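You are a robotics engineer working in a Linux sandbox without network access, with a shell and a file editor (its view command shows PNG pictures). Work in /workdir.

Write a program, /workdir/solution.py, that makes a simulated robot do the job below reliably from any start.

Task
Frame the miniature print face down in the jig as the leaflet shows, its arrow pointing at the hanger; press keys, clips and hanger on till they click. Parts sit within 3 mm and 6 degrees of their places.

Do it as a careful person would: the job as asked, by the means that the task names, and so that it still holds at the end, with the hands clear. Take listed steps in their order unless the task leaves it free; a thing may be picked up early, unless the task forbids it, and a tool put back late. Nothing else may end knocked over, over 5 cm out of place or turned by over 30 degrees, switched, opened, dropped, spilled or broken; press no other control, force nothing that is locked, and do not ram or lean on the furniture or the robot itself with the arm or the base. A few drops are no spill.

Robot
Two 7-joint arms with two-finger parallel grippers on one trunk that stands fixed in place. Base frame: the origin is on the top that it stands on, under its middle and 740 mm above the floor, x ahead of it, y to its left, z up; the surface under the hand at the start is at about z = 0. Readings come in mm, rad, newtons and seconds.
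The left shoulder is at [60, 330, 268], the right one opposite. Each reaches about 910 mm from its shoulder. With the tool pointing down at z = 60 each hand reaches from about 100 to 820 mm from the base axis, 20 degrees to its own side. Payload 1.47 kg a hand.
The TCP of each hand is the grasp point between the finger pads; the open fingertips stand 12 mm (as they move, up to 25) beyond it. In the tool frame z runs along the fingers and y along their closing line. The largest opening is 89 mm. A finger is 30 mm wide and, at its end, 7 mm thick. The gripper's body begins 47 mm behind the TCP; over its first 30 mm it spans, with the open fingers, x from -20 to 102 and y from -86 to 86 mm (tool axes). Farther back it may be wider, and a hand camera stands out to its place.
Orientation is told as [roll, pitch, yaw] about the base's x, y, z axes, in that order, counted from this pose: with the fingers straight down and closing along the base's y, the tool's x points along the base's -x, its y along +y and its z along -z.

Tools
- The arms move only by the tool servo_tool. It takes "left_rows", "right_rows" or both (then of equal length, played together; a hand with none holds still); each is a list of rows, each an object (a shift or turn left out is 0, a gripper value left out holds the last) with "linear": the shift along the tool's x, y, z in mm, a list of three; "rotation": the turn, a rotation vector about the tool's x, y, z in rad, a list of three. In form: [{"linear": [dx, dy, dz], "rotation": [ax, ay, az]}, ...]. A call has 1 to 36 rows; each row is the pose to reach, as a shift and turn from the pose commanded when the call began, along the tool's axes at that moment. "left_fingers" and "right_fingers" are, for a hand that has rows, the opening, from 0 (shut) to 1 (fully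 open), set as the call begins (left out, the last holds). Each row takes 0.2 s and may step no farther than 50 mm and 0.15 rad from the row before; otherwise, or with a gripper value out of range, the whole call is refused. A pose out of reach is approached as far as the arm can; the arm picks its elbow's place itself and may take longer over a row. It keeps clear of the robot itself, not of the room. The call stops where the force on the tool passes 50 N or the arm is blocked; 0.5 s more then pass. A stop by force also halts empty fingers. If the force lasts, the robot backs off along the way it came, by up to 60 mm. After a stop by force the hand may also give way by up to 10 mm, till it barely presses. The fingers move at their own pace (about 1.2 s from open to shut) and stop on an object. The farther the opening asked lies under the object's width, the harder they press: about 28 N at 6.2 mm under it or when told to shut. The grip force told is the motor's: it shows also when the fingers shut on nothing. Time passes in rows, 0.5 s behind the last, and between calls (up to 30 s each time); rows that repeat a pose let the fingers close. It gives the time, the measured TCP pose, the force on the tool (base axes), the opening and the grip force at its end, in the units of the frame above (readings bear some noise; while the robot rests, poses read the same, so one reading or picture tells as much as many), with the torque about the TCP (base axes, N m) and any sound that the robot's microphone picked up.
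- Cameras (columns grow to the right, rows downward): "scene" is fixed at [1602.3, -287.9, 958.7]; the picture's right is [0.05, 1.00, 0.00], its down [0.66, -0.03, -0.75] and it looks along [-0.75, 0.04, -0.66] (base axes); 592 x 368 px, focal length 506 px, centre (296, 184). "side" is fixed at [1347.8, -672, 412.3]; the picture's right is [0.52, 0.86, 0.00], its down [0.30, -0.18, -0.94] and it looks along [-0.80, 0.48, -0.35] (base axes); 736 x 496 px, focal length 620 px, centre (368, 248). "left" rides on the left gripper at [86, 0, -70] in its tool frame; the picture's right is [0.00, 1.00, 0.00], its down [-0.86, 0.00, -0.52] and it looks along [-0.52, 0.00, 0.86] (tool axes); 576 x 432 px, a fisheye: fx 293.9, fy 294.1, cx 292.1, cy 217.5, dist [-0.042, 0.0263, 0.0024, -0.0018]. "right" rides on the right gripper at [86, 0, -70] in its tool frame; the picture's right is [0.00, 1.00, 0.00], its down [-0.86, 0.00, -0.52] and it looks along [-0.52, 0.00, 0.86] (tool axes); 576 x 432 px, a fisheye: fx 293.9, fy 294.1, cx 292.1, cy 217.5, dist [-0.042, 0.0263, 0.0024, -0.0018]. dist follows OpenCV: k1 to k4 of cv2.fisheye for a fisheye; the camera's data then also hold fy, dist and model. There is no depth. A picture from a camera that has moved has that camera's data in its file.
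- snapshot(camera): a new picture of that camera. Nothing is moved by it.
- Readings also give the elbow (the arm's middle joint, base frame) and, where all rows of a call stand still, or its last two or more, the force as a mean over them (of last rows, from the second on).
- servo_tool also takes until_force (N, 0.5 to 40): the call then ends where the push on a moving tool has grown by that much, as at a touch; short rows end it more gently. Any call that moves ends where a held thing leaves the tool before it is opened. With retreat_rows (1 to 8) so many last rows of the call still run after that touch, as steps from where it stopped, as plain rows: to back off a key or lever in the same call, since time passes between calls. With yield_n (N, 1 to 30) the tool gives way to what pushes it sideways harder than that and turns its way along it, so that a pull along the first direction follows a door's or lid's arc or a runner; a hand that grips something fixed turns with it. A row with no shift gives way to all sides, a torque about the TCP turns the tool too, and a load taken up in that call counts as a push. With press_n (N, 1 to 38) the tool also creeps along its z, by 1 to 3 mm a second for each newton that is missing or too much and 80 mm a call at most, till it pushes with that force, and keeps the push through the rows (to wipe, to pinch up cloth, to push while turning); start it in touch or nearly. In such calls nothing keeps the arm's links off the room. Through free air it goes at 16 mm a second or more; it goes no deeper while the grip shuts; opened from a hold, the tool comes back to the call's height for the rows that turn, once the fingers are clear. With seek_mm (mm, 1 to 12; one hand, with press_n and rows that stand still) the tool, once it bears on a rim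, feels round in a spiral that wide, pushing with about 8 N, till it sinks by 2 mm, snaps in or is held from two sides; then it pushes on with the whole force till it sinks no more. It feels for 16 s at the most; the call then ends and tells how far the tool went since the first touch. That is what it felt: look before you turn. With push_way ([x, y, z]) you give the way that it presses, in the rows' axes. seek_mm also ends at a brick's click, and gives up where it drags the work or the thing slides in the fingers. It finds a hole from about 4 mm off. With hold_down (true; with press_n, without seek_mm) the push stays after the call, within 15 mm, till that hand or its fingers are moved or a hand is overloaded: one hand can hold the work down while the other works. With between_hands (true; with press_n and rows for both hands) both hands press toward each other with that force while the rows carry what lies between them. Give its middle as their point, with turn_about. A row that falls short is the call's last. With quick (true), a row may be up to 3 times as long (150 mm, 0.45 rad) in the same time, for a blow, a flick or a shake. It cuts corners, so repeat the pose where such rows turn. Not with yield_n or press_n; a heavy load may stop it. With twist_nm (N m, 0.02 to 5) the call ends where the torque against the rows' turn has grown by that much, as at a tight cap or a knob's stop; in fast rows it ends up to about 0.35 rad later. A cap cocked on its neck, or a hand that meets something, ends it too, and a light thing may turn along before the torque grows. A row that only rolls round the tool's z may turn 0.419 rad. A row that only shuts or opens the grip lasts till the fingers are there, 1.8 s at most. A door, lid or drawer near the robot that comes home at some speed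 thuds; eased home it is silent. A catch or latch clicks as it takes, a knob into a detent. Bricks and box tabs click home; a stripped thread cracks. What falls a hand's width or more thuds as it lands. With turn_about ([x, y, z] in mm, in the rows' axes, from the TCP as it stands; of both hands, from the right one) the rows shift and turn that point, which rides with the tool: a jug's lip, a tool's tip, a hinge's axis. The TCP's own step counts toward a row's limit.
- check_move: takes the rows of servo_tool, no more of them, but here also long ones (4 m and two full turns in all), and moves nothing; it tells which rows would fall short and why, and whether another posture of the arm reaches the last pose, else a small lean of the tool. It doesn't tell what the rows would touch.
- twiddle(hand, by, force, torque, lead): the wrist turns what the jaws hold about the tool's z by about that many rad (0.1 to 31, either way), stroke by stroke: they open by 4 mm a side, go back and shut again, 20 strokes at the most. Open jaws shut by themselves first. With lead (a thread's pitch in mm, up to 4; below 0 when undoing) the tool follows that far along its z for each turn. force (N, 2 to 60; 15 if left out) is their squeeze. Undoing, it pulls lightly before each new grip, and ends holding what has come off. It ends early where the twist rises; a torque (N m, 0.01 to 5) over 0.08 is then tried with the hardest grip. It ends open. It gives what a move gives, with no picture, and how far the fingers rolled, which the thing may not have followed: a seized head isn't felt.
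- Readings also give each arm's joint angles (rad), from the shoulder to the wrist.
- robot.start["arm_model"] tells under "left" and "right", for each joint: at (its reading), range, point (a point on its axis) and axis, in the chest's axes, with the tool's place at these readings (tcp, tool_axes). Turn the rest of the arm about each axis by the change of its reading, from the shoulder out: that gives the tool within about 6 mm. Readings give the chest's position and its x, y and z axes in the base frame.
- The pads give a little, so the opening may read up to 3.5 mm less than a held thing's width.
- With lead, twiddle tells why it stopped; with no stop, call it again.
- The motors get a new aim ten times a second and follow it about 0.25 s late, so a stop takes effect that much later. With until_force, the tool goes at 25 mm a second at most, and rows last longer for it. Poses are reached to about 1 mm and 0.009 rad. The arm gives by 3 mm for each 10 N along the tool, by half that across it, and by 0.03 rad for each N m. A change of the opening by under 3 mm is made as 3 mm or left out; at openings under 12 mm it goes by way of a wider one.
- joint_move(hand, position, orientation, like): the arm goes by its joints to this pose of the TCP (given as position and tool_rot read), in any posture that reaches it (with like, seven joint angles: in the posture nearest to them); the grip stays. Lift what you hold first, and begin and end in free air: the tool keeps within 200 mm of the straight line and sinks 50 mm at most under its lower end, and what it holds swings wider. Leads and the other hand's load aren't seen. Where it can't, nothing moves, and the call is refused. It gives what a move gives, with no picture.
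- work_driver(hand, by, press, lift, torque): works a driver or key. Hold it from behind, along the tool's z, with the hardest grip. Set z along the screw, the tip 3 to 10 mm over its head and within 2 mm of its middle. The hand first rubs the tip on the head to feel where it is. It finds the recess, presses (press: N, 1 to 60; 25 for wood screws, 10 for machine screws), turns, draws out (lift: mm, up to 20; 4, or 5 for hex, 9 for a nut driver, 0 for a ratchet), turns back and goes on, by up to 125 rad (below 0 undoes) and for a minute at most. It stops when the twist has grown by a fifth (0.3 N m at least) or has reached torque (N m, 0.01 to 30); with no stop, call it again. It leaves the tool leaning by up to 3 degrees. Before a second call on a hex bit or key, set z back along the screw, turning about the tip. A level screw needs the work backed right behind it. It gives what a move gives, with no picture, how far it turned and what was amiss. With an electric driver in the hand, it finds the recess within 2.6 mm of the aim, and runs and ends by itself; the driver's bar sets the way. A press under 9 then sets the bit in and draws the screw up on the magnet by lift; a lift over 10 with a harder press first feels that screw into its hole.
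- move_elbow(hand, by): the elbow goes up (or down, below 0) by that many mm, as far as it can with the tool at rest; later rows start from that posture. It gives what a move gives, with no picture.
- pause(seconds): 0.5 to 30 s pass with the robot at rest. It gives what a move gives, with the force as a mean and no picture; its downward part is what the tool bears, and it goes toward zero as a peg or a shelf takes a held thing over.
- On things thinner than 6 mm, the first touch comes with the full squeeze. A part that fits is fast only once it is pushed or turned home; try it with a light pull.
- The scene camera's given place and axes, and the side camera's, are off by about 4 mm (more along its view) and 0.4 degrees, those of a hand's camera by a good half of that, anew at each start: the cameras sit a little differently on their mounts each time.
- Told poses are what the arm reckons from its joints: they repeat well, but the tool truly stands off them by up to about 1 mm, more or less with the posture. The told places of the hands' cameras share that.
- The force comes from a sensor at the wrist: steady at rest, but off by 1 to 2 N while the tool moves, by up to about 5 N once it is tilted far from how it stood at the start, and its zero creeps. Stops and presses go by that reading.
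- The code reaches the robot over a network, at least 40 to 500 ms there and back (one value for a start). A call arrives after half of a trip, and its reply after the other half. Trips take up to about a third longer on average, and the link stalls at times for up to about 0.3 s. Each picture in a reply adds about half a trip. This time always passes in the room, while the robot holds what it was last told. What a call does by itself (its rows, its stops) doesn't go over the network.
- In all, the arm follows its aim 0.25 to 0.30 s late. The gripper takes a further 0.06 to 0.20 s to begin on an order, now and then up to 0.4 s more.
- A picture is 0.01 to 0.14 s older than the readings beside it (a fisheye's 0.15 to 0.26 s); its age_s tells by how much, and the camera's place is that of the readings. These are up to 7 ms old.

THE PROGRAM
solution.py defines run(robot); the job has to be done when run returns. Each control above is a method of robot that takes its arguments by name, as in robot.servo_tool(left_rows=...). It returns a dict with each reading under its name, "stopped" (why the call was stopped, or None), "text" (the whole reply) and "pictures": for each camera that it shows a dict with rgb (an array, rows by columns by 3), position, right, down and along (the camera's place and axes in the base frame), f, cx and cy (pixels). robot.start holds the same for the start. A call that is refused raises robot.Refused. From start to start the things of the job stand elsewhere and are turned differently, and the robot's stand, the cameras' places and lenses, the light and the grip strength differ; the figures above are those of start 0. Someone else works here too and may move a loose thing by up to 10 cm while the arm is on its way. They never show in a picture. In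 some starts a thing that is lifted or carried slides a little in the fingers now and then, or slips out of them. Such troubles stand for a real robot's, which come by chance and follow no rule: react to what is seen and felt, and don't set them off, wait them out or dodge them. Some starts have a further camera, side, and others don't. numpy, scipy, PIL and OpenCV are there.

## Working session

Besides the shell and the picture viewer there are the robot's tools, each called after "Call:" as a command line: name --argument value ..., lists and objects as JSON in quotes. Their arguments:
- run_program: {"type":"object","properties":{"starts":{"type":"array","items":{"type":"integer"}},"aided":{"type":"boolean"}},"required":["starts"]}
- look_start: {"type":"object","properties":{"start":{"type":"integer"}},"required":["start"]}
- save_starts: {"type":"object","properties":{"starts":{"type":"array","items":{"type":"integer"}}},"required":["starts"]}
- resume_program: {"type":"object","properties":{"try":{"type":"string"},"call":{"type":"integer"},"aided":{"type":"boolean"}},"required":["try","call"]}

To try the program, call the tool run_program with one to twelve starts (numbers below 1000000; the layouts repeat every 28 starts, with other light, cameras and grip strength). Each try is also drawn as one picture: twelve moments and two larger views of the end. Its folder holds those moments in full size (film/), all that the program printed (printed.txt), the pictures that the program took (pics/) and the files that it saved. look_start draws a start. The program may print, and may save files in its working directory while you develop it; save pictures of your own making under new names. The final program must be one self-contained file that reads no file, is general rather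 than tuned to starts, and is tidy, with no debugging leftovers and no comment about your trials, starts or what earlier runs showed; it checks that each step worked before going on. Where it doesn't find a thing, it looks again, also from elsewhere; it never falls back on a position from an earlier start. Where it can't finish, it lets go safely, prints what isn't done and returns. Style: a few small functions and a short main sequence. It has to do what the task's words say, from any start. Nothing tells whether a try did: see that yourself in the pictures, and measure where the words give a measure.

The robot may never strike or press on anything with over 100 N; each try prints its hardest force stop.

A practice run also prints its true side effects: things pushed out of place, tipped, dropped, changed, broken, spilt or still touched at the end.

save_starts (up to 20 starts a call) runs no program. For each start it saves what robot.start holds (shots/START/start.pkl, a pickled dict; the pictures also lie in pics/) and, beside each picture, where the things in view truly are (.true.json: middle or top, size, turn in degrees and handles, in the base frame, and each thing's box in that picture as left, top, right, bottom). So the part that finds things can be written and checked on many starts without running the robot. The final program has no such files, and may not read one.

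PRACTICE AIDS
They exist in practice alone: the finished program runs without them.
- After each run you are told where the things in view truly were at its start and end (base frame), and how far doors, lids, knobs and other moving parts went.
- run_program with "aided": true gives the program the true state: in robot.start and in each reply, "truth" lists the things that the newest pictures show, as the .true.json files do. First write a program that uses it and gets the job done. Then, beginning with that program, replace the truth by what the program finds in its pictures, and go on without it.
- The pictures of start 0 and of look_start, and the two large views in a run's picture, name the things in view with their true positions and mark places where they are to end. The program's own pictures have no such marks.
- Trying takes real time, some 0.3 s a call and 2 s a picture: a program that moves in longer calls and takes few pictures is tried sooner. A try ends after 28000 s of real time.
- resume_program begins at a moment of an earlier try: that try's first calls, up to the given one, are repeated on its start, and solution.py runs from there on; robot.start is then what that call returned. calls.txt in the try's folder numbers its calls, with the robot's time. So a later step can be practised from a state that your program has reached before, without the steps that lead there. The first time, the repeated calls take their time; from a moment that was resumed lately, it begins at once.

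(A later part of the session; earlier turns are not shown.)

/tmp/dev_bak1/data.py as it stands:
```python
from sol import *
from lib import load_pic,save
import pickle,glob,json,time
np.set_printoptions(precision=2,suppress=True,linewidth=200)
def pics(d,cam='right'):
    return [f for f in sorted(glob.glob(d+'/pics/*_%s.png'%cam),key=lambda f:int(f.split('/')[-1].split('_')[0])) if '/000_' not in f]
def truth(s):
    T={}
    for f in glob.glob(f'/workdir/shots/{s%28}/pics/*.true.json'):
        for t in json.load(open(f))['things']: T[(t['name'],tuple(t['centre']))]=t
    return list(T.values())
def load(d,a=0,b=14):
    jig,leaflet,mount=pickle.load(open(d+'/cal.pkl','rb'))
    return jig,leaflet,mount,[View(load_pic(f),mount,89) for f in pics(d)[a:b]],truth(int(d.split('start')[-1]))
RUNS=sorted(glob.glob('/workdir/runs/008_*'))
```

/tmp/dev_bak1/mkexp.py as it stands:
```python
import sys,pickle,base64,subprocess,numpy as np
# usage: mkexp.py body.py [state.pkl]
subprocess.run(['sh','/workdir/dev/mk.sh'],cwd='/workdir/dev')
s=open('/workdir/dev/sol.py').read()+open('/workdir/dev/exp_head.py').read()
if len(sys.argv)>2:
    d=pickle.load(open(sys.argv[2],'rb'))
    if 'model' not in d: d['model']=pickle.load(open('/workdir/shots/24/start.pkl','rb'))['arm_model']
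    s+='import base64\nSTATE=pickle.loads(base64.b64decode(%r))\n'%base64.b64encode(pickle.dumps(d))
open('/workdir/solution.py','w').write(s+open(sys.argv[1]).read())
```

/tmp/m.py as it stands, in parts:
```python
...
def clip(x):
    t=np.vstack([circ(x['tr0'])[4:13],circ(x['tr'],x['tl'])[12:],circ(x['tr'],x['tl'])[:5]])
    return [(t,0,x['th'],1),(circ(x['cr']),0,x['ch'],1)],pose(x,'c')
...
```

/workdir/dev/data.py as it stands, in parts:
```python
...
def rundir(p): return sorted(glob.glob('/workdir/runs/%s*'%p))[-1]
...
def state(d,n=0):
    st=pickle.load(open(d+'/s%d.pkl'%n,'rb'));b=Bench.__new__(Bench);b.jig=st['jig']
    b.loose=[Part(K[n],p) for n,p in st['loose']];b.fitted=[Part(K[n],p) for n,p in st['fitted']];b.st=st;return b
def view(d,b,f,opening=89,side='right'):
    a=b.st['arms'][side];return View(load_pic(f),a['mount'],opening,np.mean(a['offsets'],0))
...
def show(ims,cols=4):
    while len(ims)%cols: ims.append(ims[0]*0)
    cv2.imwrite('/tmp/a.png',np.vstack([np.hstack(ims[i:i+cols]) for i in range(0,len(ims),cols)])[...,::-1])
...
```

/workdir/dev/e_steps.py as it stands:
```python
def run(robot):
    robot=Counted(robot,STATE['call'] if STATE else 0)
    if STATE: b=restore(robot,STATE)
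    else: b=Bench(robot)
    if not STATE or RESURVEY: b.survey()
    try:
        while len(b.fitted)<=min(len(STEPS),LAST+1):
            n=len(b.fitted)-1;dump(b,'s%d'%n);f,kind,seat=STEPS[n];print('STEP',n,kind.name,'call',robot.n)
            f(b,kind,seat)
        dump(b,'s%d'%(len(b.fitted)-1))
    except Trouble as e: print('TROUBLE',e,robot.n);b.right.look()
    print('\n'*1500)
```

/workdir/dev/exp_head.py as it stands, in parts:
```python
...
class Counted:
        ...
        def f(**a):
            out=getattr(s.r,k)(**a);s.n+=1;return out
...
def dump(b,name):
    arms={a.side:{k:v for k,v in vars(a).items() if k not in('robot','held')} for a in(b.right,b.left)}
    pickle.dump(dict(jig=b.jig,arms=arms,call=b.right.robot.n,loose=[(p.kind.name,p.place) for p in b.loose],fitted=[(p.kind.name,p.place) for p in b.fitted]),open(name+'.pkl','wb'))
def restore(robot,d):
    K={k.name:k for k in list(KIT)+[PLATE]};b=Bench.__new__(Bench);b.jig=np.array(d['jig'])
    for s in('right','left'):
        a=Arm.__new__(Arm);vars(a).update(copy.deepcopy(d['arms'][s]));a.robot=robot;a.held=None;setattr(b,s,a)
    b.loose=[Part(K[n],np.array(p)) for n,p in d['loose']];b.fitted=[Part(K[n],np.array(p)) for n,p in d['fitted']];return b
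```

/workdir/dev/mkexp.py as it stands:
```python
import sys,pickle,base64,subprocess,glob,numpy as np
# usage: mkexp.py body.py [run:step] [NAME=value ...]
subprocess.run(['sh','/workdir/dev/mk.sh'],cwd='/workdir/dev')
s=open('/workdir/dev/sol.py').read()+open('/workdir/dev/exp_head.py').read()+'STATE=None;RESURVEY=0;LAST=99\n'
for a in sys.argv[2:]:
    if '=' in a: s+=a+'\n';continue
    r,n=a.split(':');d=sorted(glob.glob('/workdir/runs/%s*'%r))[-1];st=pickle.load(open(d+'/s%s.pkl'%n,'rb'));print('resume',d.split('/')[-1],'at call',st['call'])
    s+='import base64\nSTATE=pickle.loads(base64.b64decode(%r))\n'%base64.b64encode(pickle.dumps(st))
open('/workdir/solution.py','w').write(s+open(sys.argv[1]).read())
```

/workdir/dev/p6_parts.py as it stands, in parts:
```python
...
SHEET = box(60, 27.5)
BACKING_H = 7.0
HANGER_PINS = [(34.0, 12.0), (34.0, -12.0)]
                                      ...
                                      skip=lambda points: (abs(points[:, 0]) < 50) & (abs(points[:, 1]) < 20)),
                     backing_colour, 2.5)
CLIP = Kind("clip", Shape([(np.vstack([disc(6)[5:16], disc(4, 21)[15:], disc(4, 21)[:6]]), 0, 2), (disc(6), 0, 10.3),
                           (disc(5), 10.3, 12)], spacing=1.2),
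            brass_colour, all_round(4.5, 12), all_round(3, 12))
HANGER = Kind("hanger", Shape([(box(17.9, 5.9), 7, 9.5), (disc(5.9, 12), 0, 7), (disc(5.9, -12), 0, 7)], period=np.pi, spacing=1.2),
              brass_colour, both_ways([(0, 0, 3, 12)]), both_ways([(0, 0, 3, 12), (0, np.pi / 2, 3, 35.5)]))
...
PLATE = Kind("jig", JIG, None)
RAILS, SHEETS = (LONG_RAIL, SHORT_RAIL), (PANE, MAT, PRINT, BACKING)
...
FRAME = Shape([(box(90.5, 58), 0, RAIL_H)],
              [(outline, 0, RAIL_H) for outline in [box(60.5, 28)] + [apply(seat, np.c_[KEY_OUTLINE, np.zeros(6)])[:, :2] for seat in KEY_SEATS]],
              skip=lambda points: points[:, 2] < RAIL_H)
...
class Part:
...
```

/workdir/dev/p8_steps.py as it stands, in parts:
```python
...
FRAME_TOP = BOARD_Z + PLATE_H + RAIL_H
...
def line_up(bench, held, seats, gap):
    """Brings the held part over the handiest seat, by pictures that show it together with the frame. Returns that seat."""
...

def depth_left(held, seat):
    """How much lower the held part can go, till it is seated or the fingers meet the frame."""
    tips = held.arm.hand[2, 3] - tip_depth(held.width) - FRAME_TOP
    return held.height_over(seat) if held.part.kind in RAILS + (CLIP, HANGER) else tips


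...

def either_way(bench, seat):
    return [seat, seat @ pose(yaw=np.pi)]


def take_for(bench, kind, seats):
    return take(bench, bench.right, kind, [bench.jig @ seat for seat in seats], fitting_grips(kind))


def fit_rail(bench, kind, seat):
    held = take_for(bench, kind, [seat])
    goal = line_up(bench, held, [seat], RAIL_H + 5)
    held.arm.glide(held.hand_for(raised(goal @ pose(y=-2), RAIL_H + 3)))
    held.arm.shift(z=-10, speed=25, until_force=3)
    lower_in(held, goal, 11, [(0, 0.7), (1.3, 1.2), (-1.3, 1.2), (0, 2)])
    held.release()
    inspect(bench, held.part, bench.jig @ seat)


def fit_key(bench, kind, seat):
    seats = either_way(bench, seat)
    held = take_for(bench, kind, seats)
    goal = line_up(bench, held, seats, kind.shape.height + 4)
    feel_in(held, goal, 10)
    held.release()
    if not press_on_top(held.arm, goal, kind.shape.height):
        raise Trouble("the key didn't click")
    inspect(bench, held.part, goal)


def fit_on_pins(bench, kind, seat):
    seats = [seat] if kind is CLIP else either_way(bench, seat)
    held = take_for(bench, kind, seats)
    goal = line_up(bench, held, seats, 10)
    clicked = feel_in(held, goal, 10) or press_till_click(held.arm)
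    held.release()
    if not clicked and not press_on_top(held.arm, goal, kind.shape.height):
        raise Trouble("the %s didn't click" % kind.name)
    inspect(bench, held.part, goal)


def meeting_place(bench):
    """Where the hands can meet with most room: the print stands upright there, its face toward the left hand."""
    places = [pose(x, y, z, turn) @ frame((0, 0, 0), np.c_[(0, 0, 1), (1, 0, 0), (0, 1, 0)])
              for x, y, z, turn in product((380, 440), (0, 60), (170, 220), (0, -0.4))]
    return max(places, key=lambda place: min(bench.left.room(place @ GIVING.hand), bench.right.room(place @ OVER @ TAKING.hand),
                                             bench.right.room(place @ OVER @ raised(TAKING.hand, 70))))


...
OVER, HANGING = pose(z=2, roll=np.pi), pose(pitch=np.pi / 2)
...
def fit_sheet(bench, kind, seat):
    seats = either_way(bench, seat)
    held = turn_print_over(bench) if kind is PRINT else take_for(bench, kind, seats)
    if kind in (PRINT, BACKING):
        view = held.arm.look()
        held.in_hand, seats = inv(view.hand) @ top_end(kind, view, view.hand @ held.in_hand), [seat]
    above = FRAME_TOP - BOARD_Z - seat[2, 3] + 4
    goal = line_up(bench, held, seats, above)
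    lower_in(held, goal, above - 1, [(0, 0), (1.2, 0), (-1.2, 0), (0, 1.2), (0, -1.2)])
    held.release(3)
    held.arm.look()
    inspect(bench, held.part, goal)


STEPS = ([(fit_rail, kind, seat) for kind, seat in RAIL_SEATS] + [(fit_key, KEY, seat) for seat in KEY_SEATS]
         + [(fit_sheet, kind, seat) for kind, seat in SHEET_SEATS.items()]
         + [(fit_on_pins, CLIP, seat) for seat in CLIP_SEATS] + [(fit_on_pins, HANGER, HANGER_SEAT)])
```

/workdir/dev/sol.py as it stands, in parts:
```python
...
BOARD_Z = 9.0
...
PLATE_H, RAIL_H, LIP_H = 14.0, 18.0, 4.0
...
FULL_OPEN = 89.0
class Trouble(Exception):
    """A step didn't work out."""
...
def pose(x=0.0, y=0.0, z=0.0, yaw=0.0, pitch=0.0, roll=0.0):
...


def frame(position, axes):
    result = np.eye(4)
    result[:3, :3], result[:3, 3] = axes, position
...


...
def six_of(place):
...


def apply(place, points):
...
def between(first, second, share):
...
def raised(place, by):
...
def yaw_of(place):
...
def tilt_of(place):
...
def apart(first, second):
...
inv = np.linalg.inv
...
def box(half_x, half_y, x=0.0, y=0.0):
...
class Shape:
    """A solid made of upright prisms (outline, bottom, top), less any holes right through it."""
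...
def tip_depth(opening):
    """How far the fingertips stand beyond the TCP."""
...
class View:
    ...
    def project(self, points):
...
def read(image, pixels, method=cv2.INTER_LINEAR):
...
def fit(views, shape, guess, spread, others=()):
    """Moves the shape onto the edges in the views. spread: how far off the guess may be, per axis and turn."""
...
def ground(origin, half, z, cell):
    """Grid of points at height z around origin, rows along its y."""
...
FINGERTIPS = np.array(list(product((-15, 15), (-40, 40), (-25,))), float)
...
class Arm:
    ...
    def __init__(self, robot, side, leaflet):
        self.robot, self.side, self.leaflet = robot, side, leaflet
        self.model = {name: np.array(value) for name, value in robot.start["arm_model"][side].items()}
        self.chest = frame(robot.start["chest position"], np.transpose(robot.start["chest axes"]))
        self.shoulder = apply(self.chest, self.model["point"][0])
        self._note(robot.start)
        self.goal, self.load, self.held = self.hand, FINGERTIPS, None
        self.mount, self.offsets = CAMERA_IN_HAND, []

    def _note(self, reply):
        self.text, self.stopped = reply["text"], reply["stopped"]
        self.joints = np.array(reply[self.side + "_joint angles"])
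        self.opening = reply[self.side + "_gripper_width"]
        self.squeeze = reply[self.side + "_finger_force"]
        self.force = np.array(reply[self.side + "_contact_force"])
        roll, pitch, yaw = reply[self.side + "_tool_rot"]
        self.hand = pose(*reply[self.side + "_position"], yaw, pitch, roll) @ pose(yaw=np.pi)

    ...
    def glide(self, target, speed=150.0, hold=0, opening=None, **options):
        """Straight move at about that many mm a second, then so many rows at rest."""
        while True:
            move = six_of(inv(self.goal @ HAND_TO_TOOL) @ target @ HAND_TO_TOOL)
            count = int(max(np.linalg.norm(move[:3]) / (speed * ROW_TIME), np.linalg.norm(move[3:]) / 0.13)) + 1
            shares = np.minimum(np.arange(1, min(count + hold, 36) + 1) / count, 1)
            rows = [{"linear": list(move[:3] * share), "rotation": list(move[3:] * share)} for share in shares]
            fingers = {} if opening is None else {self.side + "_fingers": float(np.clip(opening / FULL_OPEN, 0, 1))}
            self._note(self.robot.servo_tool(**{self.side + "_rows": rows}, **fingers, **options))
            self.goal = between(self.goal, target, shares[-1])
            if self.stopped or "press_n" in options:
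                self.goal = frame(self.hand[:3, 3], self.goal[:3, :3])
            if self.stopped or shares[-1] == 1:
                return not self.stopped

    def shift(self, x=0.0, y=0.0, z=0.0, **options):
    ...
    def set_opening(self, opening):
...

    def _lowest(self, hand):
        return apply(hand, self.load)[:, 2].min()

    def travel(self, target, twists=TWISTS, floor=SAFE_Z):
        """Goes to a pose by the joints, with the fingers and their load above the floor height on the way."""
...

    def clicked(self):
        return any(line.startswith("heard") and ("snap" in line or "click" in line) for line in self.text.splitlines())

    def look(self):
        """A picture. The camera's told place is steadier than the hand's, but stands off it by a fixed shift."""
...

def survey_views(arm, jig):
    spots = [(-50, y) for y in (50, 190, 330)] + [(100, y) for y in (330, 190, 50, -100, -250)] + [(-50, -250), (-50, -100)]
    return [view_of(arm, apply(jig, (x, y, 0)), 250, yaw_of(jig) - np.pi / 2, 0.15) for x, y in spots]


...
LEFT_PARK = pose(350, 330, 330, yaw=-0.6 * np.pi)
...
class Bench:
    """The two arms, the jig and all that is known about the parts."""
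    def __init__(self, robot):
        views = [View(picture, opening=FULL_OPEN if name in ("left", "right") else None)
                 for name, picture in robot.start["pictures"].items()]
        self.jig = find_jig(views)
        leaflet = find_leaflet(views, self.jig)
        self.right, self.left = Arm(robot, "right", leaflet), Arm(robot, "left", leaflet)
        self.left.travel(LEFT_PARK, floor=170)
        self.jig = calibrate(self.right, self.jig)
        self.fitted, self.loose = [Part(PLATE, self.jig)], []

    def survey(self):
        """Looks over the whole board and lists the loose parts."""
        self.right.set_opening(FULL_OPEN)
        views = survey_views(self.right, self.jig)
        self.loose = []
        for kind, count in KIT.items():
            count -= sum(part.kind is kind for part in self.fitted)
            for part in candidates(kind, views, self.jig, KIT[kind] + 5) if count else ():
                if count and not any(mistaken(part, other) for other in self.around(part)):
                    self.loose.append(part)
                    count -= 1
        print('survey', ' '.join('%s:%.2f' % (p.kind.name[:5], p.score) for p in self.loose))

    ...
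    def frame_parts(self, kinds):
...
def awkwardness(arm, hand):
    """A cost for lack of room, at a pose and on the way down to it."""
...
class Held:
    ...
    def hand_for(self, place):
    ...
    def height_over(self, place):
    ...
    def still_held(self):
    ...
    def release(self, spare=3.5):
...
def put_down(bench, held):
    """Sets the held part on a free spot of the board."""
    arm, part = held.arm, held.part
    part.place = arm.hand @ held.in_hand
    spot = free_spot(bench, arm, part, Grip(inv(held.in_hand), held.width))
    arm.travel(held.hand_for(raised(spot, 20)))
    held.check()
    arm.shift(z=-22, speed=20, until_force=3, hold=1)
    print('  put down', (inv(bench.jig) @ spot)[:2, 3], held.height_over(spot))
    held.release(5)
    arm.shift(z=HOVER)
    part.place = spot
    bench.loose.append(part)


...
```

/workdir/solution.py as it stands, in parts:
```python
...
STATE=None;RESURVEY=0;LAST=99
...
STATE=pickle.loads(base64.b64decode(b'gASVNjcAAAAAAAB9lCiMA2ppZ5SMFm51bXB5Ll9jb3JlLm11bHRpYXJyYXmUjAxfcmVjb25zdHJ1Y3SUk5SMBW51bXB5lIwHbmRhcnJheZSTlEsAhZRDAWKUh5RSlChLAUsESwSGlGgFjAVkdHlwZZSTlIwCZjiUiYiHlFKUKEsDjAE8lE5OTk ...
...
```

```bash
cd /workdir/runs; grep -v '^$' $(ls -d 0*|tail -1)/printed.txt | cut -c1-400
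```

```text
  pick clip support 0.93 [0.41 0.49 0.11 0.02] cost 0.0 tilt 0.0 width 12 twist 0.026
  grip 12.5 22.3 [0.14 0.14 0.19] twist 0.035
  line 0.71/95 0.93/552 inhand [-0.55  0.01 -0.19  0.    0.49 -0.28] base [ 0.88 -0.2   0.54  0.09] miss [-0.94  0.81 -0.56  0.02  0.71 -0.35]
  line 0.73/99 0.96/545 inhand [-0.54  0.1  -0.18  0.    0.36 -0.4 ] base [ 1.1  -0.37  0.49  0.09] miss [ 0.41 -0.34 -0.03 -0.14 -0.03 -0.02]
  line 0.74/98 0.94/548 inhand [-0.54  0.11 -0.17  0.    0.38 -0.39] base [ 1.05 -0.26  0.46  0.08] miss [-0.28 -0.44 -0.18 -0.15 -0.01  0.03]
  line 0.73/98 0.95/548 inhand [-0.54  0.1  -0.16  0.    0.41 -0.4 ] base [ 1.13 -0.33  0.53  0.1 ] miss [ 0.03 -0.43 -0.12 -0.17  0.04  0.02]
  down 4.612410990692965 [-0.2  -0.21  4.61 -0.11  0.01  0.05]
    T [] [ 561.5 -291.4   72.3] [-1.4  0.1  4.1] 12.5
  yield 0.6126201935840854 [ 0.64  0.41  0.61  0.12 -0.11 -0.  ]
    T [] [ 561.5 -291.4   72.3] [-1.   0.1  6.6] 12.5
  yield 0.6124109906929647 [ 0.58  0.29  0.61 -0.11  0.01 -0.06]
    T [] [ 561.4 -291.4   72.4] [-0.8  0.3  0.1] 18.5
sync [ 1.19  1.47 -4.01  0.12 -0.13 -0.03]
  top [ 0.39  0.14 -0.03]
    T ["stopped in row 7 (right hand): the force on the tool changed by as much as was asked; the commanded pose now lies on the row's line, as far along as t"] [ 562.6 -291.7   78.5] [-0.9  0.6  1. ] 0.0
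    T [] [ 563.1 -291.9   78.2] [-1.3  0.2  8.2] 0.0
    T [] [ 563.3 -291.8   77.9] [-1.4 -0.3 13.6] 0.0
    T [] [ 563.  -292.1   77.8] [-0.3  0.7 18.5] 0.0
    T ['heard: snap'] [ 562.7 -292.3   76.6] [-1.5  0.5 28.1] 0.0
sync [ -7.9  -0.9 -19.1] [ 0.4 -0.8  0. ]
  result clip 0.85/146 [ 1.51  1.56  0.16 -0.09  0.07  2.02]
  pick clip support 0.92 [-0.5   0.18  0.08  0.01] cost 0.0 tilt 0.0 width 12 twist 0.183
  grip 12.5 22.9 [0.48 0.33 0.12] twist 0.182
  line 0.76/95 0.89/545 inhand [-0.31 -0.   -0.05  0.   -0.12 -0.08] base [-0.23  1.02  0.52  0.15] miss [ 0.59  0.13 -0.45  0.12 -0.21 -0.14]
  line 0.78/92 0.96/549 inhand [-0.25 -0.04 -0.03  0.   -0.06 -0.08] base [-0.2   0.88  0.1   0.16] miss [-0.03  0.2   0.42  0.09 -0.13  0.05]
  down 1.2370920299135264 [ 0.03  0.23  1.24 -0.06 -0.11  0.01]
    T [] [ 500.5 -231.2   72.2] [-0.5 -0.4  6.6] 12.5
  yield 1.137524381937169 [ 0.24  0.7   1.14  0.17 -0.11 -0.04]
    T [] [ 500.4 -231.1   72.2] [-0.5 -0.4  6.6] 12.5
  yield 1.137524381937169 [ 0.1   0.7   1.14  0.17 -0.11 -0.04]
    T [] [ 500.2 -231.2   72.2] [-0.5  0.3  0.1] 18.5
sync [-0.7  -2.28 -4.79  0.   -0.12  0.03]
  top [0.86 0.59 0.1 ]
    T ["stopped in row 7 (right hand): the force on the tool changed by as much as was asked; the commanded pose now lies on the row's line, as far along as t"] [ 500.5 -230.5   78.2] [-0.9  0.2  1. ] 0.0
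    T [] [ 500.4 -230.7   77.9] [-0.7  0.6  9.6] 0.0
    T [] [ 500.3 -230.6   77.7] [-0.8  0.2 16. ] 0.0
    T [] [ 499.9 -231.    77.7] [-0.7  0.7 22.2] 0.0
    T ['heard: snap'] [ 499.6 -231.    76.5] [-2.  -0.6 31.9] 0.0
sync [-10.1  -2.3 -20.3] [-0.17  0.29 -0.06]
  result clip 0.79/126 [ 0.15 -0.28  0.13 -0.05  0.01  1.56]
```

```bash
cd /workdir/dev
cat > t.py <<'EOF'
from data import *
d=rundir('020');b=state(d,12);F=lambda n:d+'/pics/%s_right.png'%n
ims=[]
for n,op in (('438',61),('441',89),('454',12),('493',12)):
    v=view(d,b,F(n),op);f=fit([v],FRAME,b.jig@pose(z=PLATE_H),(3,3,1,0,0,.02));print(f.support,six_of(inv(b.jig)@f.place))
    for z in (3,4):
        pts=ground(f.place@pose(-34,0),(10,22),f.place[2,3]+18+z,0.05);im=read(v.rgb,v.project(pts),cv2.INTER_CUBIC).clip(0,255).astype(np.uint8).copy()
        for y in (-12,12): cv2.circle(im,(200,int(440+y*20)),40,(255,0,0),1)
        ims.append(im[100:-100,90:-90])
show(ims,8)
EOF
python3 t.py
```

```text
0.9434964 [ 0.62 -0.18 14.66 -0.    0.   -0.  ]
0.94430417 [ 0.78 -0.23 14.68 -0.   -0.    0.  ]
0.93914324 [ 0.69 -0.23 14.35 -0.   -0.    0.  ]
0.9107908 [ 0.01  0.31 14.87 -0.   -0.    0.  ]
```

View /tmp/a.png

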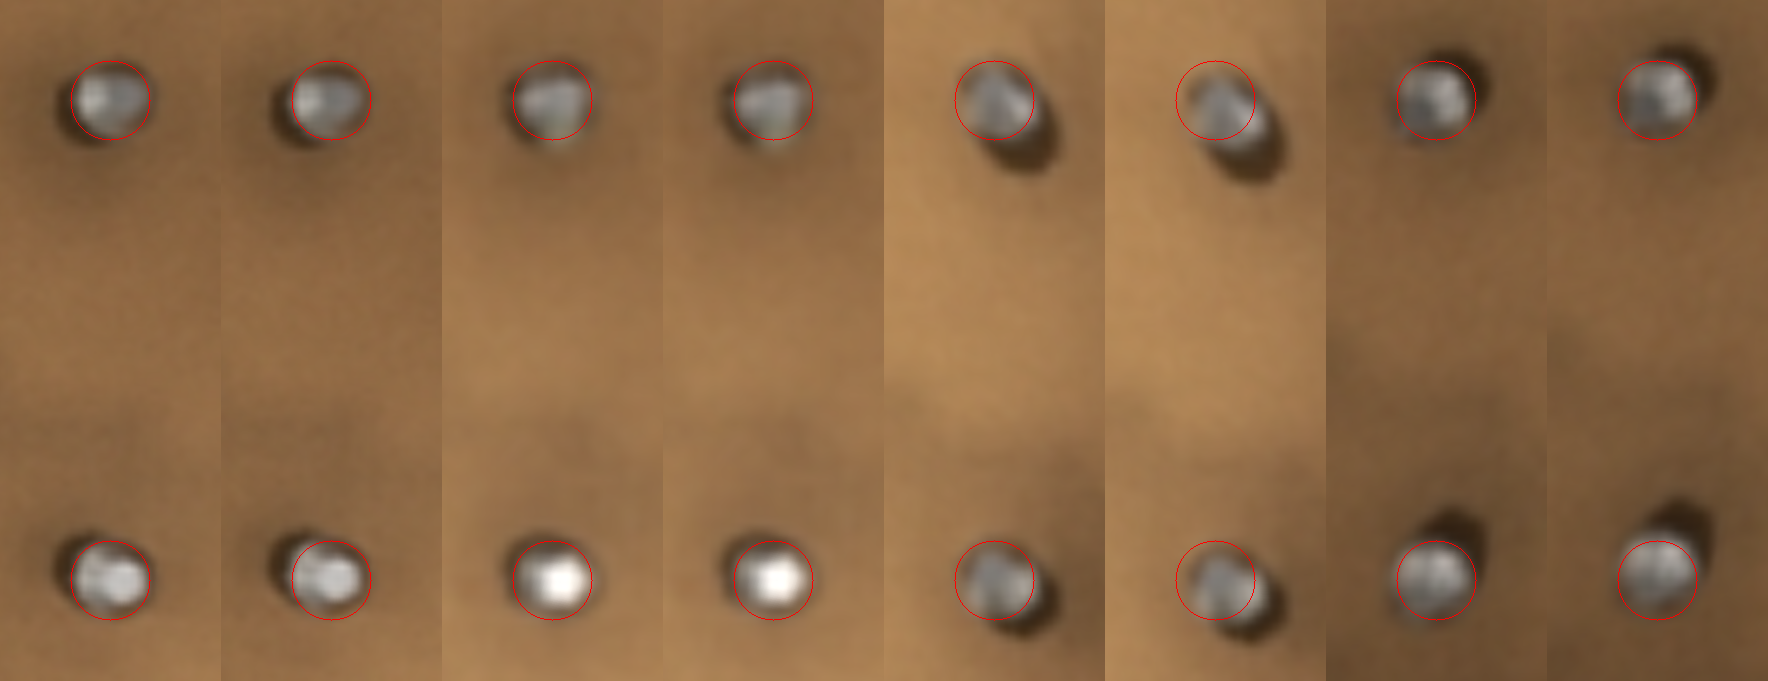

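```bash
cd /workdir/dev; python3 - <<'EOF'
s=open('p6_parts.py').read()
s=s.replace("BACKING_H = 7.0","BACKING_H = 8.0").replace("backing_colour, 2.5)","backing_colour, 3.0)")
s=s.replace("Shape([(box(17.9, 5.9), 7, 9.5),","Shape([(box(17.9, 5.9), 7, 10),")
open('p6_parts.py','w').write(s)

s=open('p4_arm.py').read()
s=s.replace("""        self._note(robot.start)
""","""        self.clicks = 0
        self._note(robot.start)
""")
s=s.replace("""        self.text, self.stopped = reply["text"], reply["stopped"]
""","""        self.text, self.stopped = reply["text"], reply["stopped"]
        self.clicks += any(line.startswith("heard") and ("snap" in line or "click" in line) for line in self.text.splitlines())
""")
s=s.replace("""            self.goal = between(self.goal, target, shares[-1])
            if self.stopped or "press_n" in options:
                self.goal = frame(self.hand[:3, 3], self.goal[:3, :3])
""","""            if "press_n" in options or "measured one" in self.text:
                self.goal = self.hand
            elif self.stopped:
                way, gone = (target - self.goal)[:3, 3], (self.hand - self.goal)[:3, 3]
                self.goal = between(self.goal, target, gone @ way / max(way @ way, 1e-6))
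            else:
                self.goal = between(self.goal, target, shares[-1])
""")
s=s.replace("""    def clicked(self):
        return any(line.startswith("heard") and ("snap" in line or "click" in line) for line in self.text.splitlines())

""","")
s=s.replace("""    def _lowest(self, hand):""","""    def touch_down(self, depth):
        \"\"\"Goes down till the tool touches something, by that much at the most.\"\"\"
        self.shift(z=-depth, speed=15, until_force=3, hold=1)

    def press(self, *forces):
        \"\"\"Pushes straight down with each force in turn, till something clicks, and eases off again.\"\"\"
        clicks = self.clicks
        for force in forces:
            self.glide(self.goal, hold=6, press_n=force, yield_n=1)
            print('  press', force, self.hand[:3, 3], self.force)
            if self.clicks > clicks:
                break
        self.glide(self.goal, hold=5 + int(force / 12), press_n=1, yield_n=1)

    def _lowest(self, hand):""")
open('p4_arm.py','w').write(s)

s=open('p5_survey.py').read()
s=s.replace("def survey_views(arm, jig):","def survey_views(arm, jig, turn):").replace("yaw_of(jig) - np.pi / 2, 0.15)","yaw_of(jig) - np.pi / 2 + turn, 0.15)")
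open('p5_survey.py','w').write(s)

s=open('p7_bench.py').read()
s=s.replace("""        self.fitted, self.loose = [Part(PLATE, self.jig)], []
""","""        self.fitted, self.loose, self.surveys = [Part(PLATE, self.jig)], [], 0
""")
s=s.replace("""        \"\"\"Looks over the whole board and lists the loose parts.\"\"\"
        self.right.set_opening(FULL_OPEN)
        views = survey_views(self.right, self.jig)
""","""        \"\"\"Looks over the whole board, each time from another side, and lists the loose parts.\"\"\"
        self.right.set_opening(FULL_OPEN)
        views = survey_views(self.right, self.jig, (0, 1.3, -0.8, 2.4)[self.surveys % 4])
        self.surveys += 1
""")
s=s.replace("arm.shift(z=-22, speed=20, until_force=3, hold=1)","arm.touch_down(22)")
open('p7_bench.py','w').write(s)

s=open('p8_steps.py').read()
a=s.index("def depth_left(");z=s.index("def either_way(")
s=s[:a]+'''def back_off(arm, opening=FULL_OPEN):
    """Raises the empty hand straight up from the frame."""
    arm.glide(pose(*arm.goal[:2, 3], FRAME_TOP + 55, yaw_of(arm.goal)))
    arm.glide(raised(arm.goal, 15), opening=opening, hold=7)


def inspect(bench, kind, seat):
    """Backs off and looks at a part in its seat. Returns how far it is off."""
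    back_off(bench.right)
    others = [(other.kind.shape, other.place) for other in bench.frame_parts(RAILS)]
    found = fit([bench.right.look()], kind.shape, seat, (3, 3, 1, 0.02, 0.02, 3 / kind.shape.radius), others)
    miss = six_of(inv(seat) @ found.place)
    print('  result', kind.name, '%.2f/%d' % (found.support, found.count), miss * [1, 1, 1, 57, 57, 57])
    if found.support < 0.5:
        raise Trouble("the %s is not in its place" % kind.name)
    return miss


def slide_on(held, seat):
    """Lowers a key into its pocket, or a clip or the hanger onto the pins, feeling round where it meets a rim."""
    arm = held.arm
    lowest = max(arm.hand[2, 3] - held.height_over(seat), FRAME_TOP + tip_depth(held.width))
    arm.touch_down(arm.hand[2, 3] - lowest + 1)
    print('  down', arm.hand[2, 3] - lowest, six_of(inv(seat) @ arm.hand @ held.in_hand)[:2])
    if arm.hand[2, 3] > lowest + 2.2:
        arm.press(6)
    if arm.hand[2, 3] > lowest + 2.2:
        arm.glide(arm.goal, hold=5, press_n=8, seek_mm=3)
        print('  seek', arm.hand[2, 3] - lowest, six_of(inv(seat) @ arm.hand @ held.in_hand)[:2], arm.stopped)
        arm.press(6)
    if arm.hand[2, 3] > lowest + 2.2:
        raise Trouble("the %s doesn't go into its place" % held.part.kind.name)


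def press_home(held, seat):
    """Puts a key, a clip or the hanger on, lets go and presses it home with the shut fingertips."""
    arm, kind, clicks = held.arm, held.part.kind, held.arm.clicks
    slide_on(held, seat)
    held.release()
    top = pose(*seat[:2, 3], seat[2, 3] + kind.shape.height + tip_depth(0), yaw_of(arm.goal))
    for _ in range(2):
        if arm.clicks > clicks:
            return
        arm.shift(z=top[2, 3] + 14 - arm.hand[2, 3])
        arm.glide(raised(top, 14), opening=0, hold=4)
        arm.touch_down(16)
        print('  top', (arm.hand - top)[:3, 3])
        arm.press(14, 22, 30, 38, 38)
    if arm.clicks == clicks:
        raise Trouble("the %s didn't click" % kind.name)


def lies_flat(arm, kind, seat):
    """Feels with the open fingers whether both ends of a sheet lie at its depth in the frame."""
    top = seat[2, 3] + kind.shape.prisms[0][2] + tip_depth(FULL_OPEN)
    probes = [pose(*seat[:2, 3], top, yaw_of(seat) + turn) for turn in (np.pi / 2, -np.pi / 2)]
    probe = min(probes, key=lambda hand: awkwardness(arm, hand))
    back_off(arm)
    arm.travel(raised(probe, FRAME_TOP + 10 - seat[2, 3]), floor=FRAME_TOP + 15)
    arm.touch_down(arm.hand[2, 3] - top + 3)
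    print('  probe', arm.hand[2, 3] - top)
    gap = arm.hand[2, 3] - top
    back_off(arm)
    if gap < -1.3:
        raise Trouble("the %s is not in the frame" % kind.name)
    return gap < 1.5


def tuck_in(arm, seat):
    """Wipes along the frame's back toward the opening from all four sides, for a sheet that hangs on its rim."""
    arm.set_opening(0)
    for x, y, way in ((22, 28, np.pi / 2), (-22, -28, -np.pi / 2), (60.5, -20, 0), (-60.5, 20, np.pi)):
        rim = pose(*apply(seat, (x, y, 0))[:2], FRAME_TOP + tip_depth(0), yaw_of(seat) + way)
        hand = min((pose(yaw=np.pi / 2), pose(yaw=-np.pi / 2)), key=lambda hand: awkwardness(arm, rim @ hand))
        arm.travel(rim @ pose(7 + 14, 0, 14) @ hand, floor=FRAME_TOP + 20)
        arm.touch_down(16)
        arm.shift(*(rim[:3, 0] * -15.5), speed=15, until_force=8, hold=1)
        arm.shift(z=20)


'''+s[z:]
a=s.index("def fit_rail(");z=s.index("def meeting_place(")
s=s[:a]+'''def fit_rail(bench, kind, seat):
    """Lowers the rail past its neighbours' mitres, then between the jig's corners."""
    held = take_for(bench, kind, [seat])
    arm, goal = held.arm, line_up(bench, held, [seat], RAIL_H + 5)
    arm.glide(held.hand_for(goal @ pose(0, -2, RAIL_H + 3)))
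    arm.touch_down(10)
    for x, y in ((0, 0.9), (1.3, 1.3), (-1.3, 1.3), (0, 2.2), (2.4, 1.3), (-2.4, 1.3)):
        arm.glide(held.hand_for(goal @ pose(x, y, 11)), speed=60, hold=1)
        arm.touch_down(12.5)
        print('  lower', x, y, held.height_over(goal), six_of(inv(goal) @ arm.hand @ held.in_hand)[:2])
        if held.height_over(goal) < 2:
            break
    else:
        raise Trouble("the rail doesn't go into the jig")
    arm.glide(held.hand_for(goal @ pose(0, -0.5)), speed=20, hold=1)
    held.release()
    if abs(inspect(bench, kind, goal)[:3]).max() > 2.2:
        raise Trouble("the rail lies askew")


def fit_key(bench, kind, seat):
    held = take_for(bench, kind, either_way(seat))
    press_home(held, line_up(bench, held, either_way(seat), kind.shape.height + 4))
    back_off(bench.right)


def fit_on_pins(bench, kind, seat):
    seats = [seat] if kind is CLIP else either_way(seat)
    held = take_for(bench, kind, seats)
    goal = line_up(bench, held, seats, 10)
    press_home(held, goal)
    inspect(bench, kind, goal)


'''+s[z:]
s=s.replace("def either_way(bench, seat):","def either_way(seat):").replace("either_way(bench, seat)","either_way(seat)")
a=s.index("    above = FRAME_TOP - BOARD_Z - seat[2, 3] + 4");z=s.index("STEPS = (")
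s=s[:a]+'''    arm, goal = held.arm, line_up(bench, held, seats, FRAME_TOP - BOARD_Z - seat[2, 3] + 4)
    arm.touch_down(arm.hand[2, 3] - tip_depth(held.width) - FRAME_TOP + 1)
    print('  lower', arm.hand[2, 3] - tip_depth(held.width) - FRAME_TOP, six_of(inv(goal) @ arm.hand @ held.in_hand)[:2])
    held.release(3)
    for _ in range(2):
        if lies_flat(arm, kind, goal):
            return
        arm.look()
        tuck_in(arm, goal)
    if not lies_flat(arm, kind, goal):
        raise Trouble("the %s hangs on the frame's rim" % kind.name)


'''+s[z:]
open('p8_steps.py','w').write(s)
EOF
cat > p9_main.py <<'EOF'


# ---------------------------------------------------------------- the job

TRIES_PER_STEP = 5


def let_go(bench):
    """Frees both hands: what they still hold is laid on the board."""
    for arm in (bench.left, bench.right):
        if tilt_of(arm.hand) > 1.2:
            arm.glide(arm.goal @ pose(z=60) @ HANGING)
        arm.shift(z=max(0, 110 - arm.hand[2, 3]))
        if arm.held and arm.held.still_held():
            put_down(bench, arm.held)
        arm.load, arm.held = FINGERTIPS, None
        arm.set_opening(FULL_OPEN)
    if apart(bench.left.hand, LEFT_PARK) > 20:
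        bench.left.travel(LEFT_PARK, floor=100)


def do_step(bench, action, kind, seat):
    """Fits one part. After a mishap it frees the hands, looks over the board and tries again."""
    for attempt in range(TRIES_PER_STEP):
        try:
            if attempt:
                let_go(bench)
                bench.survey()
            action(bench, kind, seat)
            bench.fitted.append(Part(kind, bench.jig @ seat))
            return True
        except (Trouble, bench.right.robot.Refused) as trouble:
            print("TROUBLE %s: %s" % (kind.name, trouble), bench.right.robot.n)
            bench.right.look()
    return False
EOF
cat > e_steps.py <<'EOF'
def run(robot):
    robot=Counted(robot,STATE['call'] if STATE else 0)
    if STATE: b=restore(robot,STATE)
    else: b=Bench(robot)
    if not STATE or RESURVEY: b.survey()
    try:
        while len(b.fitted)<=min(len(STEPS),LAST+1):
            n=len(b.fitted)-1;dump(b,'s%d'%n);print('STEP',n,STEPS[n][1].name,'call',robot.n)
            if not do_step(b,*STEPS[n]): break
        dump(b,'s%d'%(len(b.fitted)-1))
    except Exception as e: print('CRASH',traceback.format_exc())
    print('\n'*1500,'DONE',len(b.fitted)-1)
EOF
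sed -i 's/vars(a).update(copy.deepcopy(d\[.arms.\]\[s\]));/a.clicks=0;&/; s/b=Bench.__new__(Bench);b.jig=np.array/b=Bench.__new__(Bench);b.surveys=1;b.jig=np.array/' exp_head.py
python3 mkexp.py e_steps.py TRIES_PER_STEP=3; python3 -c "import sol"; python3 -m pyflakes sol.py 2>&1 | head; (for i in $(seq 40); do sleep 30; top -bn1 | head -12 | tail -6; done > /tmp/top.log 2>&1 &)
```

```text
python3.13: No module named pyflakes
```

Call:
run_program --starts '[13,2,7]'

```text
start 13: the program ran to its end; ended at 1681 s after 974 calls; force stops 0; side effects: none; picture: runs/023_start13/film.png
truly, at the start (base frame, mm): short frame rail middle [728.0, -562.0, 21.0], turned -15.0 degrees; long frame rail middle [846.0, -448.0, 21.0], turned -140.0 degrees; short frame rail middle [252.0, -49.0, 21.0], turned 85.0 degrees; long frame rail middle [405.0, -55.0, 21.0], turned 135.0 degrees; clear pane middle [580.0, -424.0, 18.0], turned 135.0 degrees; window mat middle [647.0, -491.0, 18.0], turned 135.0 degrees; miniature print middle [368.0, -213.0, 22.0], turned 135.0 degrees; backing board middle [392.0, -224.0, 23.0], turned 130.0 degrees; butterfly key middle [818.0, -324.0, 16.0], turned 97.0 degrees; butterfly key middle [752.0, -326.0, 16.0], turned 74.0 degrees; butterfly key middle [389.0, 120.0, 16.0], turned 80.0 degrees; butterfly key middle [577.0, -109.0, 16.0], turned 88.0 degrees; brass clip middle [634.0, -312.0, 15.0], turned 41.0 degrees; brass clip middle [808.0, -371.0, 15.0], turned 29.0 degrees; brass clip middle [313.0, -133.0, 15.0], turned -134.0 degrees; brass clip middle [523.0, -1.0, 15.0], turned -77.0 degrees
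truly, at the end (base frame, mm): short frame rail middle [479.0, -313.0, 35.0], turned -45.0 degrees; long frame rail middle [501.0, -233.0, 35.0], turned -135.0 degrees; short frame rail middle [582.0, -210.0, 35.0], turned 135.0 degrees; long frame rail middle [560.0, -290.0, 35.0], turned 45.0 degrees; clear pane middle [531.0, -261.0, 28.0], turned -45.0 degrees; window mat middle [531.0, -261.0, 30.0], turned -45.0 degrees; miniature print middle [369.0, -215.0, 18.0], turned 136.0 degrees; backing board middle [436.0, -165.0, 22.0], turned 131.0 degrees; butterfly key middle [446.0, -285.0, 34.0], turned 46.0 degrees; butterfly key middle [615.0, -238.0, 34.0], turned 45.0 degrees; butterfly key middle [554.0, -178.0, 34.0], turned -46.0 degrees; butterfly key middle [507.0, -345.0, 34.0], turned -45.0 degrees; brass clip middle [634.0, -312.0, 15.0], turned 41.0 degrees; brass clip middle [808.0, -371.0, 15.0], turned 29.0 degrees; brass clip middle [313.0, -133.0, 15.0], turned -134.0 degrees; brass clip middle [523.0, -1.0, 15.0], turned -77.0 degrees
 backing support 0.86 [-0.52 -0.05 -0.39  0.  ] cost 0.0 tilt 0.0 width 55 twist -0.037
  grip 54.8 27.2 [ 0.11  0.06 -0.12] twist -0.037
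  put down [  1. 135.] 8.30295688372274
survey backi:0.61 hange:0.58 clip:0.56 clip:0.55 clip:0.54 clip:0.50 block:0.63 block:0.61 block:0.59 block:0.57 block:0.56 block:0.48
  pick backing support 0.84 [ 0.33  0.45 -0.36  0.  ] cost 0.0 tilt 0.0 width 55 twist 0.031
  grip 54.8 27.9 [ 0.5  -0.2  -0.43] twist 0.026
  put down [  1. 135.] 9.591544849702835
survey backi:0.59 hange:0.46 clip:0.59 clip:0.55 clip:0.48 clip:0.44 block:0.70 block:0.68 block:0.65 block:0.64 block:0.62 block:0.50
  pick backing support 0.89 [-0.3   0.08 -0.55 -0.  ] cost 0.0 tilt 0.0 width 55 twist 0.026
  grip 54.8 26.9 [-0.24  0.29  0.08] twist 0.023
  put down [  1. 135.] 8.720584782443076
survey backi:0.62 hange:0.57 clip:0.58 clip:0.55 clip:0.52 clip:0.48 block:0.67 block:0.67 block:0.65 block:0.62 block:0.53 block:0.52
TROUBLE print: no print can be got at 971




























































































































































































































































































































































































































































































































































































































































































































































































































































































































































































































































































































































































































































































































































































































































































































































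 DONE 10

start 2: the program ran to its end; ended at 954 s after 621 calls; force stops 0; side effects: none; picture: runs/023_start2/film.png
truly, at the start (base frame, mm): short frame rail middle [738.0, -546.0, 21.0], turned 37.0 degrees; long frame rail middle [786.0, -417.0, 21.0], turned -34.0 degrees; short frame rail middle [259.0, -9.0, 21.0], turned 48.0 degrees; long frame rail middle [405.0, -55.0, 21.0], turned 135.0 degrees; clear pane middle [580.0, -424.0, 18.0], turned 135.0 degrees; window mat middle [647.0, -491.0, 18.0], turned 135.0 degrees; miniature print middle [368.0, -212.0, 18.0], turned 135.0 degrees; backing board middle [301.0, -145.0, 23.0], turned 135.0 degrees; butterfly key middle [763.0, -283.0, 16.0], turned 120.0 degrees; butterfly key middle [893.0, -413.0, 16.0], turned 57.0 degrees; butterfly key middle [477.0, -63.0, 16.0], turned -63.0 degrees; butterfly key middle [369.0, -92.0, 16.0], turned -38.0 degrees; brass clip middle [667.0, -316.0, 15.0], turned 62.0 degrees; brass clip middle [660.0, -391.0, 15.0], turned -134.0 degrees; brass clip middle [602.0, -96.0, 15.0], turned -136.0 degrees; brass clip middle [522.0, -127.0, 15.0], turned -45.0 degrees
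truly, at the end (base frame, mm): short frame rail middle [479.0, -313.0, 35.0], turned -45.0 degrees; long frame rail middle [501.0, -233.0, 35.0], turned -135.0 degrees; short frame rail middle [583.0, -210.0, 35.0], turned 135.0 degrees; long frame rail middle [560.0, -290.0, 35.0], turned 45.0 degrees; clear pane middle [531.0, -262.0, 28.0], turned -45.0 degrees; window mat middle [531.0, -261.0, 30.0], turned -45.0 degrees; miniature print middle [531.0, -261.0, 32.0], turned -45.0 degrees; backing board middle [532.0, -261.0, 39.0], turned 135.0 degrees; butterfly key middle [615.0, -238.0, 34.0], turned 47.0 degrees; butterfly key middle [446.0, -285.0, 34.0], turned 45.0 degrees; butterfly key middle [554.0, -178.0, 34.0], turned 135.0 degrees; butterfly key middle [508.0, -345.0, 34.0], turned 137.0 degrees; brass clip middle [667.0, -316.0, 15.0], turned 62.0 degrees; brass clip middle [660.0, -391.0, 15.0], turned -134.0 degrees; brass clip middle [603.0, -96.0, 15.0], turned -136.0 degrees; brass clip middle [522.0, -127.0, 15.0], turned -45.0 degrees
521
  pick backing support 0.77 [-0.24 -0.39 -0.69  0.01] cost 0.0 tilt 0.0 width 55 twist 0.483
  grip 54.8 27.0 [0.1  0.3  0.09] twist 0.529
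  top end backing 0.2116001 0.64449215
  line 0.91/171 0.92/269 inhand [ 0.22 -0.2  -0.68  0.    0.31 -0.07] base [ 0.17  0.    0.51 -0.11] miss [ 0.57 -0.3  -0.91  0.08  0.11 -0.13]
  line 0.92/171 0.94/268 inhand [ 0.39 -0.19 -0.66  0.    0.35 -0.03] base [-0.13  0.1   0.72 -0.03] miss [-0.12 -0.23 -0.39  0.1   0.24 -0.11]
  lower 0.20000000000000284 [-0.66  0.56]
  probe -1.5205960301581385
TROUBLE backing: the backing is not in the frame 545
survey hange:0.36 clip:0.61 clip:0.61 clip:0.60 clip:0.54 block:0.73 block:0.69 block:0.68 block:0.68 block:0.67 block:0.65 block:0.61 block:0.53
TROUBLE backing: no backing is in sight and free 582
survey hange:0.68 clip:0.63 clip:0.61 clip:0.59 clip:0.56 block:0.69 block:0.69 block:0.67 block:0.66 block:0.63 block:0.59 block:0.56 block:0.52
TROUBLE backing: no backing is in sight and free 619




























































































































































































































































































































































































































































































































































































































































































































































































































































































































































































































































































































































































































































































































































































































































































































































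 DONE 11

start 7: the program ran to its end; ended at 880 s after 578 calls; force stops 0; side effects: none; picture: runs/023_start7/film.png
truly, at the start (base frame, mm): short frame rail middle [663.0, -592.0, 21.0], turned -135.0 degrees; long frame rail middle [702.0, -422.0, 21.0], turned 135.0 degrees; short frame rail middle [153.0, -115.0, 21.0], turned 107.0 degrees; long frame rail middle [369.0, -90.0, 21.0], turned 135.0 degrees; clear pane middle [545.0, -459.0, 18.0], turned 135.0 degrees; window mat middle [612.0, -527.0, 18.0], turned 135.0 degrees; miniature print middle [334.0, -248.0, 18.0], turned 137.0 degrees; backing board middle [292.0, -195.0, 21.0], turned 146.0 degrees; butterfly key middle [639.0, -430.0, 16.0], turned -5.0 degrees; butterfly key middle [606.0, -338.0, 16.0], turned -101.0 degrees; butterfly key middle [528.0, -87.0, 16.0], turned 150.0 degrees; butterfly key middle [561.0, -120.0, 16.0], turned -101.0 degrees; brass clip middle [807.0, -441.0, 15.0], turned 39.0 degrees; brass clip middle [874.0, -421.0, 15.0], turned -110.0 degrees; brass clip middle [485.0, -70.0, 15.0], turned 165.0 degrees; brass clip middle [294.0, 10.0, 15.0], turned 71.0 degrees
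truly, at the end (base frame, mm): short frame rail middle [547.0, -245.0, 35.0], turned 135.0 degrees; long frame rail middle [466.0, -268.0, 35.0], turned -135.0 degrees; short frame rail middle [443.0, -348.0, 35.0], turned -45.0 degrees; long frame rail middle [524.0, -325.0, 35.0], turned 45.0 degrees; clear pane middle [495.0, -296.0, 28.0], turned -45.0 degrees; window mat middle [495.0, -296.0, 30.0], turned -45.0 degrees; miniature print middle [494.0, -297.0, 32.0], turned -45.0 degrees; backing board middle [494.0, -297.0, 39.0], turned 135.0 degrees; butterfly key middle [411.0, -320.0, 34.0], turned 45.0 degrees; butterfly key middle [518.0, -213.0, 34.0], turned 135.0 degrees; butterfly key middle [472.0, -380.0, 34.0], turned -45.0 degrees; butterfly key middle [579.0, -273.0, 34.0], turned -135.0 degrees; brass clip middle [542.0, -250.0, 47.0], turned 136.0 degrees; brass clip middle [448.0, -344.0, 47.0], turned -45.0 degrees; brass clip middle [471.0, -273.0, 47.0], turned -134.0 degrees; brass clip middle [519.0, -321.0, 47.0], turned 46.0 degrees
0.1   0.17  0.24 -0.03  0.23 -0.02]
  down 0.5929495629351891 [ 0.15 -0.21]
  top [ 0.85 -0.35  0.18]
  press 14 [ 443.2 -350.2   77.6] [-0.2 -1.1 14.4]
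  press 22 [ 443.4 -350.2   77.4] [-0.2 -0.7 21.5]
   !! ['heard: snap']
  press 30 [ 442.8 -350.2   76.3] [-1.   0.1 30.7]
  result clip 0.78/129 [ 0.07  0.17  0.08 -0.15  0.13 -1.38]
STEP 16 hanger call 553
  pick hanger support 0.83 [-0.07 -1.36 -0.05 -0.01] cost 0.0 tilt 0.0 width 12 twist 0.031
  grip 12.1 27.7 [ 0.31 -0.09 -0.55] twist 0.031
  line 0.67/37 0.88/399 inhand [ 0.76  0.04 -0.1   0.   -2.13  0.03] base [-0.53  0.1   0.65  0.16] miss [ 0.47  0.66 -1.18 -0.04 -2.05  0.03]
  line 0.66/37 0.89/415 inhand [ 0.75  0.02 -0.1   0.   -2.09  0.04] base [-0.41 -0.13  0.93  0.17] miss [-0.24  0.03 -0.52  0.01 -0.2   0.26]
  down -0.4852663651890765 [-0.08  0.41]
  top [ 0.57  0.39 -1.63]
   !! ['heard: snap']
  press 14 [ 473.3 -320.5   73.4] [-0.2 -1.1 12.7]
  result hanger 0.83/95 [-0.5  -0.04  0.01 -0.06  0.88 -0.62]




























































































































































































































































































































































































































































































































































































































































































































































































































































































































































































































































































































































































































































































































































































































































































































































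 DONE 17
```

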